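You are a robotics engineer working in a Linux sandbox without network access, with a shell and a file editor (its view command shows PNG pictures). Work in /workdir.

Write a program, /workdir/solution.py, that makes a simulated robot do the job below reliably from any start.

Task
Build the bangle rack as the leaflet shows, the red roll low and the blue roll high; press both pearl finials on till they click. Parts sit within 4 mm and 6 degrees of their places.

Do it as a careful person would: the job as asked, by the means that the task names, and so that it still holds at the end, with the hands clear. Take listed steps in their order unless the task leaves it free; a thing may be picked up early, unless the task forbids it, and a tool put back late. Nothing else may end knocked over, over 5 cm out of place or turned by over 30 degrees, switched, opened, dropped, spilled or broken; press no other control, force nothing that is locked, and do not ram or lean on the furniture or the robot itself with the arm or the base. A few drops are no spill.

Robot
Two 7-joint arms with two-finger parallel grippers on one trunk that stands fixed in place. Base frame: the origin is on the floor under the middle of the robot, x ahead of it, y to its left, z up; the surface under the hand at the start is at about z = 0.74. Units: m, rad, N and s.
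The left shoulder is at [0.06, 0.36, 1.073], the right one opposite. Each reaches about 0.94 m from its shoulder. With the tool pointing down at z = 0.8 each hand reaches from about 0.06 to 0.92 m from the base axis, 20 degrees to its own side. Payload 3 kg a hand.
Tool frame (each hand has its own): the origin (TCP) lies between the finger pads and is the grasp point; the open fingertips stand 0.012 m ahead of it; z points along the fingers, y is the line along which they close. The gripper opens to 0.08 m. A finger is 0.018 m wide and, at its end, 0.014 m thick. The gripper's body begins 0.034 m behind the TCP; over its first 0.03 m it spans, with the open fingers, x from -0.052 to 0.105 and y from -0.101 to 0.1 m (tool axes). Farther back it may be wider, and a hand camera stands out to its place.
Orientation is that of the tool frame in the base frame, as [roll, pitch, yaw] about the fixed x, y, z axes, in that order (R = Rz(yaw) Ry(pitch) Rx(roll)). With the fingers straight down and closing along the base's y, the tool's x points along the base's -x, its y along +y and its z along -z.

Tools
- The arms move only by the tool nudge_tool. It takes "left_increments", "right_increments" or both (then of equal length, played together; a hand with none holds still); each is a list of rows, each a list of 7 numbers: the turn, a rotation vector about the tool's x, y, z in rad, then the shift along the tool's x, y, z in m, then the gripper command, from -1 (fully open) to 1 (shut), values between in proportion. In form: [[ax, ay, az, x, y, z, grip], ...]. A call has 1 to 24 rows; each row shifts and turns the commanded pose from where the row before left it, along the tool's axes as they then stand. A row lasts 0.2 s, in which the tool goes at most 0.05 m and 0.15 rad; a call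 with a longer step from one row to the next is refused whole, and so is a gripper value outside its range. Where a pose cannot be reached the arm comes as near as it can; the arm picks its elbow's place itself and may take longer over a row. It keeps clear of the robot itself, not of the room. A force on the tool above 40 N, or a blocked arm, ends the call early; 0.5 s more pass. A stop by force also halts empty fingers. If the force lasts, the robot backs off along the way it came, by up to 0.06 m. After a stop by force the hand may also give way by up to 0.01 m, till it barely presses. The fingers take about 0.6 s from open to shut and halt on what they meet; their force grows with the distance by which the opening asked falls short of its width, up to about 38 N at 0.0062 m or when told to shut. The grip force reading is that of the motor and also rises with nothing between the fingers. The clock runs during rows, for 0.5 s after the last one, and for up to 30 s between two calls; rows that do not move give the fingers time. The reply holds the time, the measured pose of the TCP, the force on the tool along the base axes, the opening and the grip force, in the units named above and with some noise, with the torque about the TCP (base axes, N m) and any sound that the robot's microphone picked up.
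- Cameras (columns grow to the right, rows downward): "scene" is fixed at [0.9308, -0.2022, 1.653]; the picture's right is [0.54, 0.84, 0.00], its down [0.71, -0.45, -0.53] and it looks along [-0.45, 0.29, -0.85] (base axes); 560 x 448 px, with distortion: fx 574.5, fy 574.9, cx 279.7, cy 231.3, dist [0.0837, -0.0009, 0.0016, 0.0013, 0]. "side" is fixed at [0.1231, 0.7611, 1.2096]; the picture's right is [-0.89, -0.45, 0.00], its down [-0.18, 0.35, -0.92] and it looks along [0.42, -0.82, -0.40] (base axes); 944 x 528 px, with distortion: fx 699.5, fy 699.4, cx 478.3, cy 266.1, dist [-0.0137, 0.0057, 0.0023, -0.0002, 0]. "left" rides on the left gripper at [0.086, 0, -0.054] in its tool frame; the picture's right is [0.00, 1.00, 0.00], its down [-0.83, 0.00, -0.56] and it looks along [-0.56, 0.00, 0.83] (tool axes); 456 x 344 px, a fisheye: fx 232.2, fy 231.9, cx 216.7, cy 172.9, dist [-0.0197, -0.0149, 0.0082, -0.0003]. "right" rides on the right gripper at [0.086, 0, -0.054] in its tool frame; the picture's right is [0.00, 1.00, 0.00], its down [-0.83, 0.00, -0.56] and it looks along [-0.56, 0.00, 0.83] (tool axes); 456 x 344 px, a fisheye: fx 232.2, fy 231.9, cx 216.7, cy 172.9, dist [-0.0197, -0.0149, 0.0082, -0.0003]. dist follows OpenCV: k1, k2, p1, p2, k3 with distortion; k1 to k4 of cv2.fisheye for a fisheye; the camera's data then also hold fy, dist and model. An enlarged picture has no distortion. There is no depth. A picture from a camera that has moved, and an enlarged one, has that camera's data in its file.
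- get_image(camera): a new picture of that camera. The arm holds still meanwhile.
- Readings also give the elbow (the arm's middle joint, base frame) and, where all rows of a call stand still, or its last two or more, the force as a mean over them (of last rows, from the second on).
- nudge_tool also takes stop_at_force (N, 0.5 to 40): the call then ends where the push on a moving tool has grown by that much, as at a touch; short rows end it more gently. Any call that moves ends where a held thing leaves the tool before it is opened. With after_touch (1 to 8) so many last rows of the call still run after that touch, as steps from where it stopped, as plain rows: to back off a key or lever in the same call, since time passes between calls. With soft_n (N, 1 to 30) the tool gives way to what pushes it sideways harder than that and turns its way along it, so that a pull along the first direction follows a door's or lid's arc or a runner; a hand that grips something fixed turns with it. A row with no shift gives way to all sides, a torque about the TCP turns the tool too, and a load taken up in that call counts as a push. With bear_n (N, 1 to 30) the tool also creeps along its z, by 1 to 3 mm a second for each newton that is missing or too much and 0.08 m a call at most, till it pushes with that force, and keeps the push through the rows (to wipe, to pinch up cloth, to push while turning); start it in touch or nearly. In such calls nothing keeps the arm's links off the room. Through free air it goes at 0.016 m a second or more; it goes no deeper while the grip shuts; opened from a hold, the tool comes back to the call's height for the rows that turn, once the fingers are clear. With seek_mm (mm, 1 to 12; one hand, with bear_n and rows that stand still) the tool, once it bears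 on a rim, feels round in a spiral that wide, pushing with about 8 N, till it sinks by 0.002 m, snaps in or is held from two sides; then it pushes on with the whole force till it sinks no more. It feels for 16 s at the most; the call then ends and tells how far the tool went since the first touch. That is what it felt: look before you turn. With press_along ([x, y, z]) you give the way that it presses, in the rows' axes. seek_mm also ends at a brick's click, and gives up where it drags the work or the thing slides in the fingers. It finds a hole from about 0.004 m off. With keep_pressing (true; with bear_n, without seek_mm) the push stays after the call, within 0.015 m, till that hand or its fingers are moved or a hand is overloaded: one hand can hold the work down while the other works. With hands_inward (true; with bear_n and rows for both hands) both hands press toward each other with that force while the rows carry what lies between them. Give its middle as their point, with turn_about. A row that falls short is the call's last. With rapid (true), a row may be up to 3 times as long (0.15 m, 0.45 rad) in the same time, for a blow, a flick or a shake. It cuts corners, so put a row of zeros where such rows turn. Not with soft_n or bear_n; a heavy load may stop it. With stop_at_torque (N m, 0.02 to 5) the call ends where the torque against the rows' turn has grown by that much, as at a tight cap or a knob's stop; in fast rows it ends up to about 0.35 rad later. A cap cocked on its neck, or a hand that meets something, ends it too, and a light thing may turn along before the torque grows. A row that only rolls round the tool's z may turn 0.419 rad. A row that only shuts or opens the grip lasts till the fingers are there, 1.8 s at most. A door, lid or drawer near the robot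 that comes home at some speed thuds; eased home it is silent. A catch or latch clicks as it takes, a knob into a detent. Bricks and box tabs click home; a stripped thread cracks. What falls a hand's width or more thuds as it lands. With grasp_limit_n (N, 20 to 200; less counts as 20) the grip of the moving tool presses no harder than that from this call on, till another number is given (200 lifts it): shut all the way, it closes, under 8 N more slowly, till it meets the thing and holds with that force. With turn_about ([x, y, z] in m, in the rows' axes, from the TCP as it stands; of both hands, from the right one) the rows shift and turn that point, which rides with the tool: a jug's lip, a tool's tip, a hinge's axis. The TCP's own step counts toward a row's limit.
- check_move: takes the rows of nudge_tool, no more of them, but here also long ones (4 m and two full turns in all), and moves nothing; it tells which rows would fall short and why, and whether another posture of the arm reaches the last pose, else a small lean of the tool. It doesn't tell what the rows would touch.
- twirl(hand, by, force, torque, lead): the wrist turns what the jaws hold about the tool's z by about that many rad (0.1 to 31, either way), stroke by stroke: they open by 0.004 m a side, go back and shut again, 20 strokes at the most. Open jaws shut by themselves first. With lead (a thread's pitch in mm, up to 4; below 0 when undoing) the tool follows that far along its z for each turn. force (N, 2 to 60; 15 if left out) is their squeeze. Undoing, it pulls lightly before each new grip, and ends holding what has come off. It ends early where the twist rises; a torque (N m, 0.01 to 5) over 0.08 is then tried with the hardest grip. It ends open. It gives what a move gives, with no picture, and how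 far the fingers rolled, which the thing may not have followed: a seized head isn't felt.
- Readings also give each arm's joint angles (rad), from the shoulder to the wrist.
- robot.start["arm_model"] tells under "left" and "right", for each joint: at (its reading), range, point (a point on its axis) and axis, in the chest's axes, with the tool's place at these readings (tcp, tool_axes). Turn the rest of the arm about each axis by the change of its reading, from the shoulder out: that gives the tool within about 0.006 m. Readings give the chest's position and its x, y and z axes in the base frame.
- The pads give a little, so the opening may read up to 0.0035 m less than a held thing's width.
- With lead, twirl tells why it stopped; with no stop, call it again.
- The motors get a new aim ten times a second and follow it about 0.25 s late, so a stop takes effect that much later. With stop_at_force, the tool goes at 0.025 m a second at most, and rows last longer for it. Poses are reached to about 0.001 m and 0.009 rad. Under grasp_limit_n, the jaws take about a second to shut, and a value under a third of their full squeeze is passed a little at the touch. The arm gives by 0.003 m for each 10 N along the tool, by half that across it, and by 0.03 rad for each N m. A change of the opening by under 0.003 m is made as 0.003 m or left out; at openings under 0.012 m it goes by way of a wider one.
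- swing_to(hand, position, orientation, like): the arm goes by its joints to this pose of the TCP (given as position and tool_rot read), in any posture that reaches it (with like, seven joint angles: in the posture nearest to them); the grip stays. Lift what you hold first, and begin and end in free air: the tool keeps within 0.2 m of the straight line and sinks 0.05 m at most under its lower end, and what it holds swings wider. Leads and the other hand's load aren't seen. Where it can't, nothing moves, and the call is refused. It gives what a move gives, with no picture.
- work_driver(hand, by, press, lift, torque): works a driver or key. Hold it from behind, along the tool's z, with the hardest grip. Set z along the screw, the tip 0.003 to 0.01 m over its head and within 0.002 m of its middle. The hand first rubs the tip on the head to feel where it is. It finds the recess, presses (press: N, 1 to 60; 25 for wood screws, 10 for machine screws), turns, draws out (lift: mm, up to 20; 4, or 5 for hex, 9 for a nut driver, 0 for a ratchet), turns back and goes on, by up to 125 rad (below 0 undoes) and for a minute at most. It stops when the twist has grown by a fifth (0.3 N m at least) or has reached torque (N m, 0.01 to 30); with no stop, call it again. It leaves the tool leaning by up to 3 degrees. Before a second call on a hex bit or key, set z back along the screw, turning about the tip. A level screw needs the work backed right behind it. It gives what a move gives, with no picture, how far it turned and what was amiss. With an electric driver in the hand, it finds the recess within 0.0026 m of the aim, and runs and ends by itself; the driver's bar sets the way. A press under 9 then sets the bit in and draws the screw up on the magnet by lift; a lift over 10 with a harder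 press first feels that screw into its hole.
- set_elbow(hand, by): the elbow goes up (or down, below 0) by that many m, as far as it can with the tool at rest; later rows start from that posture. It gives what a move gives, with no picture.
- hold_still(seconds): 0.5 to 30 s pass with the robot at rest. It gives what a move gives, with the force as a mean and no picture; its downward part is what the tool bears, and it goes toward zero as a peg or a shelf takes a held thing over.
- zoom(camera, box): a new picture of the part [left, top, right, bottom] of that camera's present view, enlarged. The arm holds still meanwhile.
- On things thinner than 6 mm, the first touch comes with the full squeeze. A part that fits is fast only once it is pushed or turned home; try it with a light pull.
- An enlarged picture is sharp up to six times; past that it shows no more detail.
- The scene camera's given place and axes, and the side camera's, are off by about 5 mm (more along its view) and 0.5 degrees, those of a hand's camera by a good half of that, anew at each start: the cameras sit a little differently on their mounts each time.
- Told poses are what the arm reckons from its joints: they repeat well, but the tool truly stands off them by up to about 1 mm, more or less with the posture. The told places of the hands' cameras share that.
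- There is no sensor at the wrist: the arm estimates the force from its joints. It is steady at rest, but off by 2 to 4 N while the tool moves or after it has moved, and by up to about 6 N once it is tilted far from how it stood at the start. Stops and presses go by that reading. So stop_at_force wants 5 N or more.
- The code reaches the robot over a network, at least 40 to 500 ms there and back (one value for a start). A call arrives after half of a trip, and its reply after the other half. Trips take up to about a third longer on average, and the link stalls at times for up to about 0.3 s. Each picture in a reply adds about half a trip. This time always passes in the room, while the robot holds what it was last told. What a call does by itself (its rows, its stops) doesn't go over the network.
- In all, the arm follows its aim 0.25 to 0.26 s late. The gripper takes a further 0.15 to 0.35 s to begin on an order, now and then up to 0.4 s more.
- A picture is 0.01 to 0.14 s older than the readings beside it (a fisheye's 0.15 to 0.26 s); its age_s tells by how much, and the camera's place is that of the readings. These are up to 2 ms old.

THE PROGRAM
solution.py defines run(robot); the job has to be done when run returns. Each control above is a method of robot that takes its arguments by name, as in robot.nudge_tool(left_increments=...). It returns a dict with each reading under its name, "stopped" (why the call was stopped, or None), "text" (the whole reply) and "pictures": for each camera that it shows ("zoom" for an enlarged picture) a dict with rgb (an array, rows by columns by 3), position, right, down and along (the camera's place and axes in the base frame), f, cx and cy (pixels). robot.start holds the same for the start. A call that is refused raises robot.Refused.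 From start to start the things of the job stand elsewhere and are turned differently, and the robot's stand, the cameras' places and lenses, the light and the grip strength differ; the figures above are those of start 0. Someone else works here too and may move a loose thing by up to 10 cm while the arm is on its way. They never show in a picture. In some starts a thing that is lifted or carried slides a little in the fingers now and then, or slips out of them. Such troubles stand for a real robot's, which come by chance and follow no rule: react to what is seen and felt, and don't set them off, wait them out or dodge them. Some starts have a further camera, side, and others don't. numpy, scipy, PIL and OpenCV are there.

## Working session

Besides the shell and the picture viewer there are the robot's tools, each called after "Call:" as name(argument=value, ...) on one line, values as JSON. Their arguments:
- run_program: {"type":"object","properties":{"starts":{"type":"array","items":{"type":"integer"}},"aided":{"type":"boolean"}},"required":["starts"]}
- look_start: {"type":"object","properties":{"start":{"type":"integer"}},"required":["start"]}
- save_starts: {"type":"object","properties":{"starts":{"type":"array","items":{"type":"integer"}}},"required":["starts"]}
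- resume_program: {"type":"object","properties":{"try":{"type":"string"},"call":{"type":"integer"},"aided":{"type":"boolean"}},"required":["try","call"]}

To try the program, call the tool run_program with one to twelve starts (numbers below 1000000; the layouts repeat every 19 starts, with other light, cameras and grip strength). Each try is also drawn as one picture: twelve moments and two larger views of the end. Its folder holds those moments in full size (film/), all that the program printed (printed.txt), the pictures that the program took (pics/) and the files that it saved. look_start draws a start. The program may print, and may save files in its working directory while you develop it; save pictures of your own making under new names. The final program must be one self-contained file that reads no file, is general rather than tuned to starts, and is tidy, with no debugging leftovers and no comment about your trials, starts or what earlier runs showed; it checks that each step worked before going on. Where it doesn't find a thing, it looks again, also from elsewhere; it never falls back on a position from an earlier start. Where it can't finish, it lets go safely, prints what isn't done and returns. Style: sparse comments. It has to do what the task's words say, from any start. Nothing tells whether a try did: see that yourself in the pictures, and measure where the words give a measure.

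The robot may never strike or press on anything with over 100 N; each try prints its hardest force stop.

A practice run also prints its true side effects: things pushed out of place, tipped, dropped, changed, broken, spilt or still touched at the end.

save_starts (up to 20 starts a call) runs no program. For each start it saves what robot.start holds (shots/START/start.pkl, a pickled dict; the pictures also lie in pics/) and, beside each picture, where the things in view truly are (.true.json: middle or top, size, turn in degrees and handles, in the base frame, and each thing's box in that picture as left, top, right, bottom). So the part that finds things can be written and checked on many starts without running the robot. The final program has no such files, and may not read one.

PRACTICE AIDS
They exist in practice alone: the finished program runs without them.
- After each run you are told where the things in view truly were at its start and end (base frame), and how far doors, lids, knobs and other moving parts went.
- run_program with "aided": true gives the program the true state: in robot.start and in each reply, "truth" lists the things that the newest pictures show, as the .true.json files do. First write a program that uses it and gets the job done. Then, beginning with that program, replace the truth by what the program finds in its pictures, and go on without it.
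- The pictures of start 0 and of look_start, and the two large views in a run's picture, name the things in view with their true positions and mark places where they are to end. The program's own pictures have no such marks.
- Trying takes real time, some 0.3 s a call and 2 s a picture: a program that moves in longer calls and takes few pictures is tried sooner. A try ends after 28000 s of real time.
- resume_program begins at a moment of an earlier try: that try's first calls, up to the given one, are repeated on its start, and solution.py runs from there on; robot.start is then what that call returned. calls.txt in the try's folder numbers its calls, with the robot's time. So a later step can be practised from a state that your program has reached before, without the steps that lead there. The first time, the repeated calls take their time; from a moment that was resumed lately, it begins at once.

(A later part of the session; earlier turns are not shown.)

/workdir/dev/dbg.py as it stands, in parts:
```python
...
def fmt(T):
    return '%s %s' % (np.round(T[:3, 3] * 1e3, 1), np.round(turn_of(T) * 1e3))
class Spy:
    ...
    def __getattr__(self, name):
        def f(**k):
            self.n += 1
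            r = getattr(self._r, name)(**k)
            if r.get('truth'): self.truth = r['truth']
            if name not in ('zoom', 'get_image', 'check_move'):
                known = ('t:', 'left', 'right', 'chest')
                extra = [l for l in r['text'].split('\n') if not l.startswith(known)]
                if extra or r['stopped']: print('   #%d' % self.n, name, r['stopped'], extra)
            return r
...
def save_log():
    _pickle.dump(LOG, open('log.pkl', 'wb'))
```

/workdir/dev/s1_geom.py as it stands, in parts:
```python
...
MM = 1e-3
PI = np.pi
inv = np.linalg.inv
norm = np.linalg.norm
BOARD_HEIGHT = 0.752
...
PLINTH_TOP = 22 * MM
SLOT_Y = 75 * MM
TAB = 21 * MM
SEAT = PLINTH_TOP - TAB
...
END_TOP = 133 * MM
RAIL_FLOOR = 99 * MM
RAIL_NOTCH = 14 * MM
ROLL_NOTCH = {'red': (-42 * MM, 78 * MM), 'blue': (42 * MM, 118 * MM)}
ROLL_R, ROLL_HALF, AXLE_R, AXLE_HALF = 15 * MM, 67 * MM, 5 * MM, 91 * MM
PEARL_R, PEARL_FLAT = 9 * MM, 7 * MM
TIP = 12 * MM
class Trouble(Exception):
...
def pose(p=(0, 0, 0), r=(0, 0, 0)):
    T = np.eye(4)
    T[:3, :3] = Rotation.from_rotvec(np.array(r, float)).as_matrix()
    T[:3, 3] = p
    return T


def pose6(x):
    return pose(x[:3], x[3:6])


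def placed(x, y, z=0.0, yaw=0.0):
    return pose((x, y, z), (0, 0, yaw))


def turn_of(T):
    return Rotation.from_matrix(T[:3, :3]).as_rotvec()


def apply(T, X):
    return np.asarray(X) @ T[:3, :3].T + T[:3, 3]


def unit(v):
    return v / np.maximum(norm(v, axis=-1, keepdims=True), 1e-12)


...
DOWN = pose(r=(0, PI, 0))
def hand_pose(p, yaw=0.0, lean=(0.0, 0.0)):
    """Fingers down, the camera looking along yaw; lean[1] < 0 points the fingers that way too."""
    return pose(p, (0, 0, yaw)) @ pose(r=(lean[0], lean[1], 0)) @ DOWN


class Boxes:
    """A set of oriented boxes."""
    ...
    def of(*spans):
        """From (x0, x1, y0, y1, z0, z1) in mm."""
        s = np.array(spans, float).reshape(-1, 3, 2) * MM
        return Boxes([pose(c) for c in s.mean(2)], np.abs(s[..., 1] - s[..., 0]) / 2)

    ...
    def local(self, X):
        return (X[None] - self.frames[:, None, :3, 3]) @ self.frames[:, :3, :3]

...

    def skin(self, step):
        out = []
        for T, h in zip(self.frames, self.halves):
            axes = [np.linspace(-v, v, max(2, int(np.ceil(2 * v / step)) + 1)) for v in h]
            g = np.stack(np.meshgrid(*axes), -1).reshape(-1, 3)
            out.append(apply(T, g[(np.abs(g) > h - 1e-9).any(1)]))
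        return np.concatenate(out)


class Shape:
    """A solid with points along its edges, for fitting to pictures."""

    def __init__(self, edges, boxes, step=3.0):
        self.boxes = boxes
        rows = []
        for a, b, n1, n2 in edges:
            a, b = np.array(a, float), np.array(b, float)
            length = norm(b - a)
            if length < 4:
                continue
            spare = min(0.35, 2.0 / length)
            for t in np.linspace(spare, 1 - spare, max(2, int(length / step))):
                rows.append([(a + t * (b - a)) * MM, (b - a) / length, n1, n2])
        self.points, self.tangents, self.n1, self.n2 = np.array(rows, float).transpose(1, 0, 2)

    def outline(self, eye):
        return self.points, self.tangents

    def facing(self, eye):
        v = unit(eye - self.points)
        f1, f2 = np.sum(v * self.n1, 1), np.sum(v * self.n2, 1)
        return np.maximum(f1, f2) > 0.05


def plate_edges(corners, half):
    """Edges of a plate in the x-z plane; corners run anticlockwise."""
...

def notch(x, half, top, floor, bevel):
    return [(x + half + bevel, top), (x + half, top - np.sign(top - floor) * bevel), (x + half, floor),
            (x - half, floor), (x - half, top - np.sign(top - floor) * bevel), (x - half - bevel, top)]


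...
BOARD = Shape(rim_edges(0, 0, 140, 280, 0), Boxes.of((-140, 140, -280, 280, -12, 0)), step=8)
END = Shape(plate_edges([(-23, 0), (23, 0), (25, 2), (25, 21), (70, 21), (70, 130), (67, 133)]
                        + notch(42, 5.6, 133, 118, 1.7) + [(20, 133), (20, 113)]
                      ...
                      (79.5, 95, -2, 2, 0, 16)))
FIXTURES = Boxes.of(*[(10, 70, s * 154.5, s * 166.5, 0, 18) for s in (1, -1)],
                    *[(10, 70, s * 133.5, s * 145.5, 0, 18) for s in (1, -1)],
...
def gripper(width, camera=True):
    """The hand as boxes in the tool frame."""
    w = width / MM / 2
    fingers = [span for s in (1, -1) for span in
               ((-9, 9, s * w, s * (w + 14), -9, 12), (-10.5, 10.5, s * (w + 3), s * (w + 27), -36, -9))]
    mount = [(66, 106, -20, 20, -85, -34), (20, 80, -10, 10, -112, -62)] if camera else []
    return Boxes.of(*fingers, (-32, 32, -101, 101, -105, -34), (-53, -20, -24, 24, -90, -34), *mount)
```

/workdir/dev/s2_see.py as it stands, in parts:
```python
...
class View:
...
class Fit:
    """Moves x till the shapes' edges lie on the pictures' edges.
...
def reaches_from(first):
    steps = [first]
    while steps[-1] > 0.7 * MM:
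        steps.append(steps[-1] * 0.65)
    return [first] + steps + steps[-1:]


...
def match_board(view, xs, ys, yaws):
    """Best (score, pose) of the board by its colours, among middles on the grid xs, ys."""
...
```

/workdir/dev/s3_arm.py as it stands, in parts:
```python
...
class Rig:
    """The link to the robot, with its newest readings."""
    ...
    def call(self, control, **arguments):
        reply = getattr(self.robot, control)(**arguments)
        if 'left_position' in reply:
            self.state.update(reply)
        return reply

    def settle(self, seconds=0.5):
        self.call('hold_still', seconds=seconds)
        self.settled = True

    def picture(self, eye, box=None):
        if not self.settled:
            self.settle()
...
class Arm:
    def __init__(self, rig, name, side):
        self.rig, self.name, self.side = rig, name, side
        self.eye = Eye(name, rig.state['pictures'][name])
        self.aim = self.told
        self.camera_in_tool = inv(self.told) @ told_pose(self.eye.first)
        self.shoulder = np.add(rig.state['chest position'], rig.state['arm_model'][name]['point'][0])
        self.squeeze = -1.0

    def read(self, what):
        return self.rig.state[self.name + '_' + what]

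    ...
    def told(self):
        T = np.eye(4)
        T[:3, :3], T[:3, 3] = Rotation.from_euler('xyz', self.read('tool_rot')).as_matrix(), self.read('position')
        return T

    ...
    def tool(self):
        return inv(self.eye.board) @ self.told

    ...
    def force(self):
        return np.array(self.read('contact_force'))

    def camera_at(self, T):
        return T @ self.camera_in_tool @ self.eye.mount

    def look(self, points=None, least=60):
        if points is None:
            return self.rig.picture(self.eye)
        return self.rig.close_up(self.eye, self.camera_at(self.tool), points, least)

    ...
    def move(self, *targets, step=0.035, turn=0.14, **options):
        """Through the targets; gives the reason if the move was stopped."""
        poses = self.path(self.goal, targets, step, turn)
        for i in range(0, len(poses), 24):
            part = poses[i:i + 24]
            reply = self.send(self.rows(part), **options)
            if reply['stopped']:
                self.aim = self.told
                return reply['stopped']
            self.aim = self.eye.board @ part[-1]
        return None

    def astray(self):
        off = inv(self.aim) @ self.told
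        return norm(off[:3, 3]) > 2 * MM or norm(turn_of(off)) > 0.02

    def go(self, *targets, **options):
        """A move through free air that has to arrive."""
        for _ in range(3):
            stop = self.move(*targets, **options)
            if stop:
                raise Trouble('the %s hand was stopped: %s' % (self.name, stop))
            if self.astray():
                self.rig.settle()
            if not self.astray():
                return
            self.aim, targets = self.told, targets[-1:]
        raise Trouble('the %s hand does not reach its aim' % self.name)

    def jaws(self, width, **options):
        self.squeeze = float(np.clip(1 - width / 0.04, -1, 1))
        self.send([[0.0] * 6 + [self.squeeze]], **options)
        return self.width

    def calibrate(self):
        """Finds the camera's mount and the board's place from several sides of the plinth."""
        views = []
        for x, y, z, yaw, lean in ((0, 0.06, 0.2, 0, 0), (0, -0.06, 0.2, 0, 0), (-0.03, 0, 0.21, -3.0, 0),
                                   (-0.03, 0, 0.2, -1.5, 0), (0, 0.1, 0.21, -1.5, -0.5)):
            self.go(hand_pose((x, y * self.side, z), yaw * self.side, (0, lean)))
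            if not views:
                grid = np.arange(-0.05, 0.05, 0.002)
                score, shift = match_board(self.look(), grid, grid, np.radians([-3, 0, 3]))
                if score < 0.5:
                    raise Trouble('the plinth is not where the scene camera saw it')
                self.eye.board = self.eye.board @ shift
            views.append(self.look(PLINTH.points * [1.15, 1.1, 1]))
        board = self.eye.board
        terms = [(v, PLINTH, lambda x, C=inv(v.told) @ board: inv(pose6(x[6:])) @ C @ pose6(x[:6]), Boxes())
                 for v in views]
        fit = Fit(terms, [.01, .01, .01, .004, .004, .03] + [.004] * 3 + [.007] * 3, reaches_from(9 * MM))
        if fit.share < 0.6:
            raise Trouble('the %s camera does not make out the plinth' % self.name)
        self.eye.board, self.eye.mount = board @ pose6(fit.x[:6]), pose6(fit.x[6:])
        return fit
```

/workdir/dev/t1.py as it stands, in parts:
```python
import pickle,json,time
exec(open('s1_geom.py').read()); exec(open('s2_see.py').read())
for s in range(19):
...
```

View /workdir/dev/v.png

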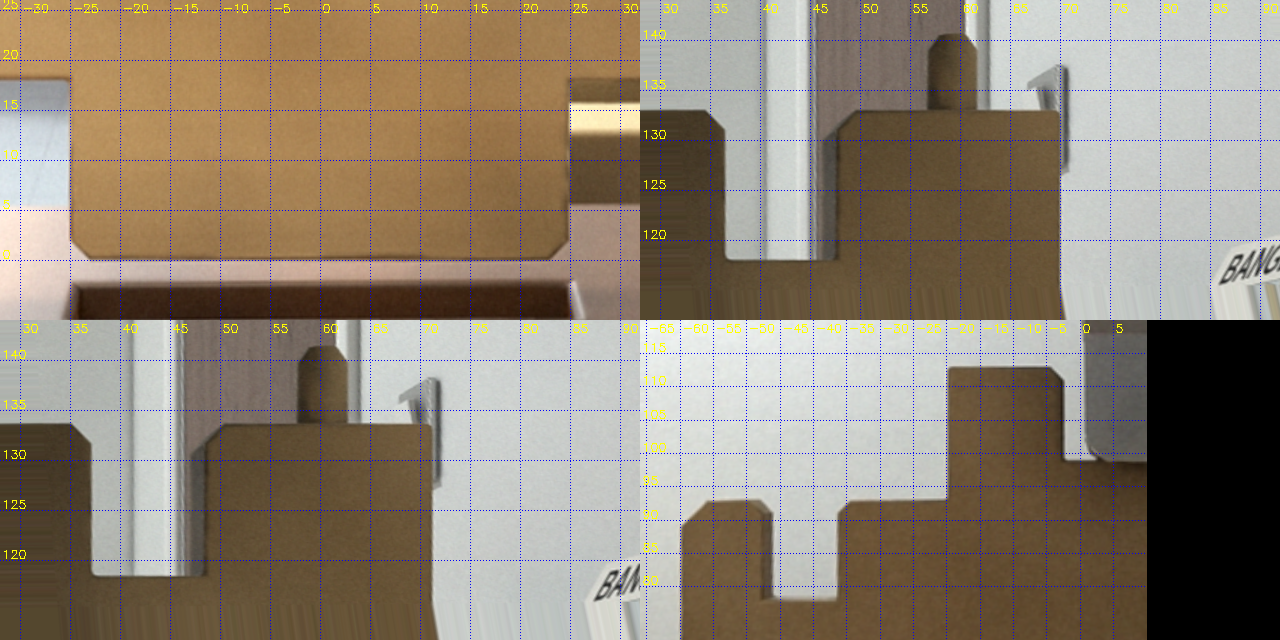

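```bash
cd /workdir/dev; python3 - <<'E'
s=open('s1_geom.py').read()
s=s.replace("TAB = 21 * MM","TAB = 18 * MM")
a=s.index("END = Shape("); b=s.index("FIXTURES")
s=s[:a]+'''END = Shape(plate_edges([(-23, 0), (23, 0), (25, 2), (25, 18), (70, 18), (70, 133)]
                        + notch(42, 5.6, 133, 118) + [(20, 133), (20, 113)]
                        + notch(0, 2.5, 113, 99) + [(-20, 113), (-20, 93)]
                        + notch(-42, 5.6, 93, 78) + [(-56, 93), (-60, 89), (-60, 18), (-25, 18), (-25, 2)], 4),
            Boxes.of((-25, 25, -4, 4, 0, 20), (-60, 70, -4, 4, 18, 78), (-60, -47.6, -4, 4, 76, 93),
                     (-36.4, 70, -4, 4, 76, 93), (-20, 70, -4, 4, 91, 99), (-20, -2.5, -4, 4, 97, 113),
                     (2.5, 70, -4, 4, 97, 113), (20, 70, -4, 4, 111, 118), (20, 36.4, -4, 4, 116, 133),
                     (47.6, 70, -4, 4, 116, 133), (57.5, 62.5, -2.5, 2.5, 131, 141)))
RAIL = Shape(plate_edges([(-95, 0)] + notch(-75, 4.5, 0, 14)[::-1] + notch(75, 4.5, 0, 14)[::-1]
                         + [(95, 0), (95, 28), (-95, 28)], 2),
             Boxes.of((-95, 95, -2, 2, 14, 28), (-70.5, 70.5, -2, 2, 0, 16), (-95, -79.5, -2, 2, 0, 16),
                      (79.5, 95, -2, 2, 0, 16)))
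'''+s[b:]
s=s.replace("def notch(x, half, top, floor, bevel):","def notch(x, half, top, floor, bevel=2):")
s=s.replace("""((-9, 9, s * w, s * (w + 14), -9, 12), (-10.5, 10.5, s * (w + 3), s * (w + 27), -36, -9))]""",
"""((-9, 9, s * w, s * (w + 14), -8, 12), (-10, 10, s * (w + 3), s * (w + 20), -16, -7),
                (-10.5, 10.5, s * (w + 6), s * (w + 27), -36, -15))]""")
a=s.index("    def skin(self"); b=s.index("class Shape")
s=s[:a]+'''    def gaps(self, other):
        """For each of these boxes, how far it is at least from the other set (separating axes)."""
        if not len(other.halves):
            return np.full(len(self.halves), 1.0)
        t = other.local(self.frames[:, :3, 3])
        R = np.einsum('mji,njk->mnik', other.frames[:, :3, :3], self.frames[:, :3, :3])
        a, b, A = other.halves[:, None], self.halves[None], np.abs(R)
        gap = np.maximum((np.abs(t) - a - (A * b[:, :, None]).sum(3)).max(2),
                         (np.abs((R * t[..., None]).sum(2)) - b - (A * a[..., None]).sum(2)).max(2))
        for i, i1, i2 in ((0, 1, 2), (1, 2, 0), (2, 0, 1)):
            for j, j1, j2 in ((0, 1, 2), (1, 2, 0), (2, 0, 1)):
                apart = (np.abs(t[..., i2] * R[..., i1, j] - t[..., i1] * R[..., i2, j])
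                         - a[..., i1] * A[..., i2, j] - a[..., i2] * A[..., i1, j]
                         - b[..., j1] * A[..., i, j2] - b[..., j2] * A[..., i, j1])
                length = np.sqrt(np.maximum(1 - R[..., i, j] ** 2, 1e-9))
                gap = np.where(length > 0.05, np.maximum(gap, apart / length), gap)
        return gap.min(0)

    def clearance(self, poses, other):
        """The gap to the other set with these boxes at each of the poses."""
        poses = np.reshape(poses, (-1, 1, 4, 4))
        out = []
        for i in range(0, len(poses), 100):
            part = poses[i:i + 100]
            moved = Boxes(part @ self.frames, np.tile(self.halves, (len(part), 1)))
            out.append(moved.gaps(other).reshape(len(part), -1).min(1))
        return np.concatenate(out)


'''+s[b:]
open('s1_geom.py','w').write(s)

s=open('s3_arm.py').read()
s=s.replace("""        self.call('hold_still', seconds=seconds)
        self.settled = True
""","""        self.call('hold_still', seconds=seconds)
        self.settled = True
        for arm in self.arms:
            arm.correct_aim()
""")
s=s.replace("""        self.aim = self.told
        self.camera_in_tool""","""        self.aim, self.doubt, self.in_air = None, None, False
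        self.lose_aim()
        self.camera_in_tool""")
s=s.replace("""    def camera_at(self, T):""",'''    def sight(self):
        """How an error of the whole commanded path shows at the tool."""
        H = np.eye(6)
        H[:3, 3:] = np.cross(np.eye(3), self.aim[:3, 3]).T
        return H

    def lose_aim(self):
        self.aim = self.told
        back = inv(self.sight())
        self.doubt = back @ np.diag([1.5 * MM] * 3 + [0.006] * 3) ** 2 @ back.T
        self.in_air = False

    def correct_aim(self):
        """The robot does not tell its commanded pose, so it is filtered from the readings at rest."""
        if not self.in_air or self.astray():
            return
        self.in_air = False
        H = self.sight()
        off = np.concatenate([self.told[:3, 3] - self.aim[:3, 3], turn_of(self.told @ inv(self.aim))])
        gain = self.doubt @ H.T @ inv(H @ self.doubt @ H.T + np.diag([0.5 * MM] * 3 + [0.004] * 3) ** 2)
        self.aim = pose6(gain @ off) @ self.aim
        self.doubt = self.doubt - gain @ H @ self.doubt + np.diag([0.05 * MM] * 3 + [1e-4] * 3) ** 2

    def camera_at(self, T):''')
s=s.replace("""            if reply['stopped']:
                self.aim = self.told
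                return reply['stopped']
""","""            self.in_air = False
            if reply['stopped']:
                self.stopped_on([self.aim] + [self.eye.board @ T for T in part], reply['stopped'])
                return reply['stopped']
""")
s=s.replace("""    def astray(self):
        off = inv(self.aim) @ self.told
        return norm(off[:3, 3]) > 2 * MM or norm(turn_of(off)) > 0.02
""","""    def stopped_on(self, poses, reason):
        line = poses[-1][:3, 3] - poses[0][:3, 3]
        straight = norm(turn_of(inv(poses[0]) @ poses[-1])) < 0.02 and norm(line) > MM
        if straight and "row's line" in reason:
            line = unit(line)
            self.aim = pose(line * (line @ (self.told[:3, 3] - self.aim[:3, 3]))) @ self.aim
            self.doubt[:3, :3] += np.outer(line, line) * MM ** 2
            if not self.astray():
                return
        self.lose_aim()

    def astray(self):
        off = inv(self.aim) @ self.told
        return norm(off[:3, 3]) > 3 * MM or norm(turn_of(off)) > 0.025
""")
s=s.replace("""            if self.astray():
                self.rig.settle()
            if not self.astray():
                return
            self.aim, targets = self.told, targets[-1:]
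""","""            self.in_air = True
            if self.astray():
                self.rig.settle()
            if not self.astray():
                return
            self.lose_aim()
            targets = targets[-1:]
""")
s=s.replace("""        board = self.eye.board
        terms =""","""        self.fit_mount(views, 0.01, 9 * MM)
        self.jaws(0)
        spot = hand_pose((0, 0, PLINTH_TOP + TIP), -PI / 2 * self.side)
        self.go(raised(spot, 0.19), raised(spot, 0.01))
        if not self.move(raised(spot, -0.008), stop_at_force=6):
            raise Trouble('the %s hand does not feel the plinth' % self.name)
        self.rig.settle()
        rise = pose((0, 0, self.tool[2, 3] - spot[2, 3] + 0.3 * MM * max(0.0, self.force[2])))
        self.go(raised(spot, 0.19))
        self.eye.board = self.eye.board @ rise
        self.eye.mount = inv(self.camera_in_tool) @ inv(rise) @ self.camera_in_tool @ self.eye.mount
        print('rise', rise[2, 3])
        return self.fit_mount(views, 0.02 * MM, 2 * MM)

    def fit_mount(self, views, height_doubt, reach):
        board = self.eye.board
        now = np.concatenate([np.zeros(6), self.eye.mount[:3, 3], turn_of(self.eye.mount)])
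        terms =""")
s=s.replace("fit = Fit(terms, [.01, .01, .01, .004, .004, .03] + [.004] * 3 + [.007] * 3, reaches_from(9 * MM))","fit = Fit(terms, [.01, .01, height_doubt, .003, .003, .03] + [.004] * 3 + [.007] * 3, reaches_from(reach), now)")
open('s3_arm.py','w').write(s)
s=open('s1_geom.py').read()
s=s.replace("def turn_of(T):","def raised(T, dz):\n    return pose((0, 0, dz)) @ T\n\n\ndef turn_of(T):")
open('s1_geom.py','w').write(s)
E
cat > e5.py <<'E'
def find_board(rig):
    e=rig.scene; e.board=placed(0,0,BOARD_HEIGHT); v=View(e,e.first)
    sc,T=match_board(v,np.arange(0.3,0.8,0.004),np.arange(-0.3,0.3,0.004),np.radians(np.arange(-40,41,4)))
    e.board=e.board@T
    for a in rig.arms: a.eye.board=e.board.copy()
def park(a):
    a.go(inv(a.eye.board)@hand_pose((0.38,0.45*a.side,1.07)))
def st(a,tag,ref=None):
    print(tag,a.rig.robot.n,fmt(a.tool@inv(DOWN)),'F',a.force,'w',a.width,a.read('gripper_force'))
up=raised
def tr(robot,P,name):
    return [(np.round((np.array(t['centre'])-P)*1e3).tolist(),t['yaw'],t['tilt']) for t in robot.truth if name in t['name']]
def run(robot):
  np.set_printoptions(suppress=True)
  try:
    robot=Spy(robot); rig=Rig(robot); find_board(rig)
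    P=np.array([t for t in robot.truth if t['name']=='rack plinth'][0]['centre'])-[0,0,0.011]
    rolls=tr(robot,P,'roll'); fins=tr(robot,P,'finial')
    for a in rig.arms: park(a)
    for a in rig.arms:
        f=a.calibrate()
        print(a.name,'board',fmt(pose(-P)@a.eye.board),'mount',fmt(a.eye.mount),'share',round(f.share,2),'med',round(np.median(abs(f.rest))*1e3,3))
        park(a)
    L,R=rig.arms
    for a,o,E in ((L,R,placed(0.04,0.15)),(R,L,placed(0.04,-0.15,0,PI))):
        H=hand_pose((0.010,0,0.111))
        a.jaws(0.03)
        a.go(up(E@H,0.09)); a.go(up(E@H,0.03)); rig.settle(); a.move(E@H,stop_at_force=6)
        a.jaws(0); st(a,'shut')
        a.go(up(E@H,0.06),step=0.015)
        S=placed(0,SLOT_Y*a.side,SEAT)
        a.go(up(S@H,0.06),step=0.02,turn=0.1); a.go(up(S@H,0.023),step=0.015); rig.settle(); st(a,'over')
        a.move(up(S@H,-0.006),stop_at_force=10); st(a,'in')
        a.jaws(0.03); a.go(up(S@H,0.1)); a.look(); print(tr(robot,P,'end'))
        park(a)
    a=L; E=placed(-0.11,0,0,-PI/2); H=hand_pose((0,0,0.021))
    a.jaws(0.02); a.go(up(E@H,0.18)); a.go(up(E@H,0.03)); rig.settle(); a.move(E@H,stop_at_force=6)
    a.jaws(0); st(a,'shut'); a.go(up(E@H,0.14),step=0.02)
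    S=placed(0,0,SEAT+RAIL_FLOOR-RAIL_NOTCH,-PI/2)
    a.go(up(S@H,0.055),step=0.02); a.go(up(S@H,0.033),step=0.02); rig.settle(); st(a,'over')
    a.move(up(S@H,-0.006),stop_at_force=10); st(a,'in'); 
    a.jaws(0.02); a.go(up(S@H,0.1)); a.look(); print(tr(robot,P,'rail'),tr(robot,P,'end'))
    park(a)
    for a,col,(c,yaw,_) in zip((L,R),('red','blue'),sorted(rolls,key=lambda r:-r[0][1])):
        c=np.array(c)*MM; yaw=np.radians(yaw)
        if a is R: yaw+=PI
        E=placed(*c,yaw)@pose(r=(0,0.1 if a is L else -0.15,0)); H=hand_pose((0,0,0.002))
        a.jaws(0.055); a.go(up(E@H,0.19)); a.look(apply(E,[[.1,.03,0],[-.1,-.03,0]])); a.go(up(E@H,0.06)); a.look(apply(E,[[.1,.03,0],[-.1,-.03,0]]))
        a.move(E@H,stop_at_force=6); a.jaws(0); st(a,'shut'); a.go(up(E@H,0.19),step=0.02); a.look(); a.look(apply(a.tool,[[.1,.03,0],[-.0,-.03,0]]))
        x,z=ROLL_NOTCH[col]; S=placed(x,0,SEAT+z+AXLE_R,-PI/2*a.side)@pose(r=((-0.4 if col=='red' else -0.1)*a.side,0,0))
        a.go(up(S@H,0.1),step=0.02,turn=0.1); a.go(up(S@H,0.022),step=0.02); rig.settle(); st(a,'over'); print(tr(robot,P,'roll'))
        a.look()
        a.move(up(S@H,-0.006),stop_at_force=10); st(a,'in'); a.jaws(0.042); a.go(S@H@pose((0,0,-0.05)),up(S@H,0.15)); a.look(); print(tr(robot,P,'roll'))
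        park(a)
    for a,(c,_,_) in zip((L,R),sorted(fins,key=lambda r:-r[0][1])):
        c=np.array(c)*MM-[0,0,MM]
        G=hand_pose(c+[0,0,0.0065],0)
        a.jaws(0.034); a.go(up(G,0.2)); a.go(up(G,0.04)); a.look(c,40); a.move(G,stop_at_force=6); a.look(c,60); a.jaws(0); st(a,'shut'); a.look(c,60)
        a.go(up(G,0.19),step=0.02); a.look(apply(a.tool,[0,0,0.0065]),60)
        S=hand_pose(np.array([0.06,SLOT_Y*a.side,SEAT+END_TOP+PEARL_FLAT+0.0065]),0)
        a.go(up(S,0.04),step=0.02); a.go(up(S,0.012)); a.look(apply(S,[0,0,0.0065]),70); st(a,'over'); print(tr(robot,P,'finial'))
        a.move(up(S,-0.004),stop_at_force=6); st(a,'touch'); print(tr(robot,P,'finial'))
        for k in range(8):
            a.move(up(a.goal,-0.0015)); st(a,'press'); print(tr(robot,P,'finial'))
            if a.force[2]>28: break
        a.move(up(a.tool,0.0)); a.jaws(0.03); a.go(up(S,0.05)); a.look(apply(S,[0,0,0.0065]),60); print(tr(robot,P,'finial'))
        park(a)
  finally:
    save_log()
E
cat s1_geom.py s2_see.py s3_arm.py dbg.py e5.py > ../solution.py; sed -i "s/if extra or r\['stopped'\]: print('   #%d' % self.n, name, r\['stopped'\], extra)/if extra: print('   #%d' % self.n, name, [e.replace(\"the force on the tool changed by as much as was asked; the commanded pose now lies on the row's line, as far along as the tool got\", 'TOUCH') for e in extra])/" dbg.py;  cat s1_geom.py s2_see.py s3_arm.py dbg.py e5.py > ../solution.py
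```

```text
(no output)
```

Call:
run_program(starts=[0], aided=true)

```text
start 0: the program crashed; ended at 180 s after 109 calls; force stops 0; side effects: none; picture: runs/008_start0/film.png
truly, at the start (base frame, m): rack end middle [0.583, 0.19, 0.822], turned -90.0 degrees; rack end middle [0.573, -0.11, 0.822], turned 90.0 degrees; tie rail middle [0.428, 0.04, 0.766], turned -90.0 degrees; bangle roll middle [0.508, 0.275, 0.771], turned -15.0 degrees; bangle roll middle [0.541, -0.255, 0.765], turned -95.0 degrees; pearl finial middle [0.387, 0.033, 0.748], turned 174.0 degrees; pearl finial middle [0.403, -0.006, 0.76], turned -99.0 degrees; rack plinth middle [0.538, 0.04, 0.763], turned -90.0 degrees; grey work board middle [0.538, 0.04, 0.755], turned -90.0 degrees; bangle rack leaflet middle [0.843, 0.131, 0.873], turned -89.0 degrees
truly, at the end (base frame, m): rack end middle [0.542, 0.115, 0.826], turned -90.0 degrees; rack end middle [0.542, -0.035, 0.826], turned -90.0 degrees; tie rail middle [0.537, 0.041, 0.855], turned -90.0 degrees; bangle roll middle [0.509, 0.235, 0.767], turned -12.0 degrees; bangle roll middle [0.544, -0.256, 0.764], turned -95.0 degrees; pearl finial middle [0.387, 0.033, 0.748], turned 174.0 degrees; pearl finial middle [0.402, -0.006, 0.76], turned -99.0 degrees; rack plinth middle [0.537, 0.04, 0.763], turned -90.0 degrees; grey work board middle [0.537, 0.04, 0.755], turned -90.0 degrees; bangle rack leaflet middle [0.843, 0.131, 0.873], turned -89.0 degrees
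   #21 nudge_tool ['stopped in row 1 (left hand): TOUCH']
rise -0.00219966003247804
left board [-0.9  1.4 -0.1] [0. 5. 2.] mount [-0.   3.6  5.3] [ 0. -2.  0.] share 0.86 med 0.122
   #43 nudge_tool ['stopped in row 1 (right hand): TOUCH']
rise 0.0005904126910245909
right board [-0.1 -0.   0.4] [ 0. -1.  1.] mount [ 1.2 -1.9  1.8] [-6. -8. -4.] share 0.95 med 0.096
shut 52 [ 50.  150.2 110.2] [ 2.  2. -1.] F [0.2 0.1 0.1] w 0.0076 38.2
over 56 [ 10.   75.3 137.4] [ 4.  2. -2.] F [ 0.7  0.8 -0.1] w 0.0076 37.9
   #57 nudge_tool ['stopped in row 1 (left hand): TOUCH']
in 57 [ 10.1  74.6 113.6] [ 4.  2. -2.] F [ 0.9 -0.9  0.1] w 0.0076 37.8
[([5.0, 75.0, 74.0], -90.0, 0), ([35.0, -150.0, 70.0], 90.0, 0)]
shut 68 [  30.5 -150.6  110.4] [  -1.    3. 3140.] F [-0.5  0.5  1. ] w 0.0076 38.2
over 73 [ 10.  -74.9 136.9] [-4.  2.  4.] F [0.  0.  0.8] w 0.0076 37.5
   #74 nudge_tool ['stopped in row 1 (right hand): TOUCH']
in 74 [ 10.3 -74.8 114.4] [-2. -1.  2.] F [-0.6  0.5  1.8] w 0.0076 38.0
[([5.0, 75.0, 74.0], -90.0, 0), ([5.0, -75.0, 74.0], -90.0, 0)]
shut 85 [-110.2   -0.6   21.9] [   -1.     1. -1568.] F [2.9 2.1 0.6] w 0.0034 38.7
over 89 [ -0.4  -0.4 143. ] [   -4.     1. -1569.] F [0.8 1.6 1.9] w 0.0034 37.9
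   #90 nudge_tool ['stopped in row 2 (left hand): TOUCH']
in 90 [ -0.   -0.9 111.3] [   -4.     1. -1569.] F [0.1 1.2 0.7] w 0.0034 38.0
[([-1.0, 1.0, 103.0], -90.0, 0)] [([4.0, 75.0, 74.0], -90.0, 0), ([4.0, -75.0, 74.0], -90.0, 0)]
shut 104 [-30.2 234.6  21. ] [  13.  103. -261.] F [1.6 1.2 1.1] w 0.0271 38.0
   #106 hold_still ['heard: thud']
   #109 nudge_tool ['stopped in row 1 (left hand): the held thing left the tool; the commanded pose is now the measured one']
Traceback (most recent call last):
  File "solution.py", line 751, in run
    a.go(up(S@H,0.1),step=0.02,turn=0.1); a.go(up(S@H,0.022),step=0.02); rig.settle(); st(a,'over'); print(tr(robot,P,'roll'))
    ~~~~^^^^^^^^^^^^^^^^^^^^^^^^^^^^^^^^
  File "solution.py", line 620, in go
    raise Trouble('the %s hand was stopped: %s' % (self.name, stop))
<run_path>.Trouble: the left hand was stopped: stopped in row 1 (left hand): the held thing left the tool; the commanded pose is now the measured one
```

```bash
cd /workdir; cat runs/008_start0/printed.txt | cut -c1-220
```

```text
   #21 nudge_tool ['stopped in row 1 (left hand): TOUCH']
rise -0.00219966003247804
left board [-0.9  1.4 -0.1] [0. 5. 2.] mount [-0.   3.6  5.3] [ 0. -2.  0.] share 0.86 med 0.122
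   #43 nudge_tool ['stopped in row 1 (right hand): TOUCH']
rise 0.0005904126910245909
right board [-0.1 -0.   0.4] [ 0. -1.  1.] mount [ 1.2 -1.9  1.8] [-6. -8. -4.] share 0.95 med 0.096
shut 52 [ 50.  150.2 110.2] [ 2.  2. -1.] F [0.2 0.1 0.1] w 0.0076 38.2
over 56 [ 10.   75.3 137.4] [ 4.  2. -2.] F [ 0.7  0.8 -0.1] w 0.0076 37.9
   #57 nudge_tool ['stopped in row 1 (left hand): TOUCH']
in 57 [ 10.1  74.6 113.6] [ 4.  2. -2.] F [ 0.9 -0.9  0.1] w 0.0076 37.8
[([5.0, 75.0, 74.0], -90.0, 0), ([35.0, -150.0, 70.0], 90.0, 0)]
shut 68 [  30.5 -150.6  110.4] [  -1.    3. 3140.] F [-0.5  0.5  1. ] w 0.0076 38.2
over 73 [ 10.  -74.9 136.9] [-4.  2.  4.] F [0.  0.  0.8] w 0.0076 37.5
   #74 nudge_tool ['stopped in row 1 (right hand): TOUCH']
in 74 [ 10.3 -74.8 114.4] [-2. -1.  2.] F [-0.6  0.5  1.8] w 0.0076 38.0
[([5.0, 75.0, 74.0], -90.0, 0), ([5.0, -75.0, 74.0], -90.0, 0)]
shut 85 [-110.2   -0.6   21.9] [   -1.     1. -1568.] F [2.9 2.1 0.6] w 0.0034 38.7
over 89 [ -0.4  -0.4 143. ] [   -4.     1. -1569.] F [0.8 1.6 1.9] w 0.0034 37.9
   #90 nudge_tool ['stopped in row 2 (left hand): TOUCH']
in 90 [ -0.   -0.9 111.3] [   -4.     1. -1569.] F [0.1 1.2 0.7] w 0.0034 38.0
[([-1.0, 1.0, 103.0], -90.0, 0)] [([4.0, 75.0, 74.0], -90.0, 0), ([4.0, -75.0, 74.0], -90.0, 0)]
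shut 104 [-30.2 234.6  21. ] [  13.  103. -261.] F [1.6 1.2 1.1] w 0.0271 38.0
   #106 hold_still ['heard: thud']
   #109 nudge_tool ['stopped in row 1 (left hand): the held thing left the tool; the commanded pose is now the measured one']
Traceback (most recent call last):
  File "solution.py", line 751, in run
    a.go(up(S@H,0.1),step=0.02,turn=0.1); a.go(up(S@H,0.022),step=0.02); rig.settle(); st(a,'over'); print(tr(robot,P,'roll'))
    ~~~~^^^^^^^^^^^^^^^^^^^^^^^^^^^^^^^^
  File "solution.py", line 620, in go
    raise Trouble('the %s hand was stopped: %s' % (self.name, stop))
<run_path>.Trouble: the left hand was stopped: stopped in row 1 (left hand): the held thing left the tool; the commanded pose is now the measured one
```

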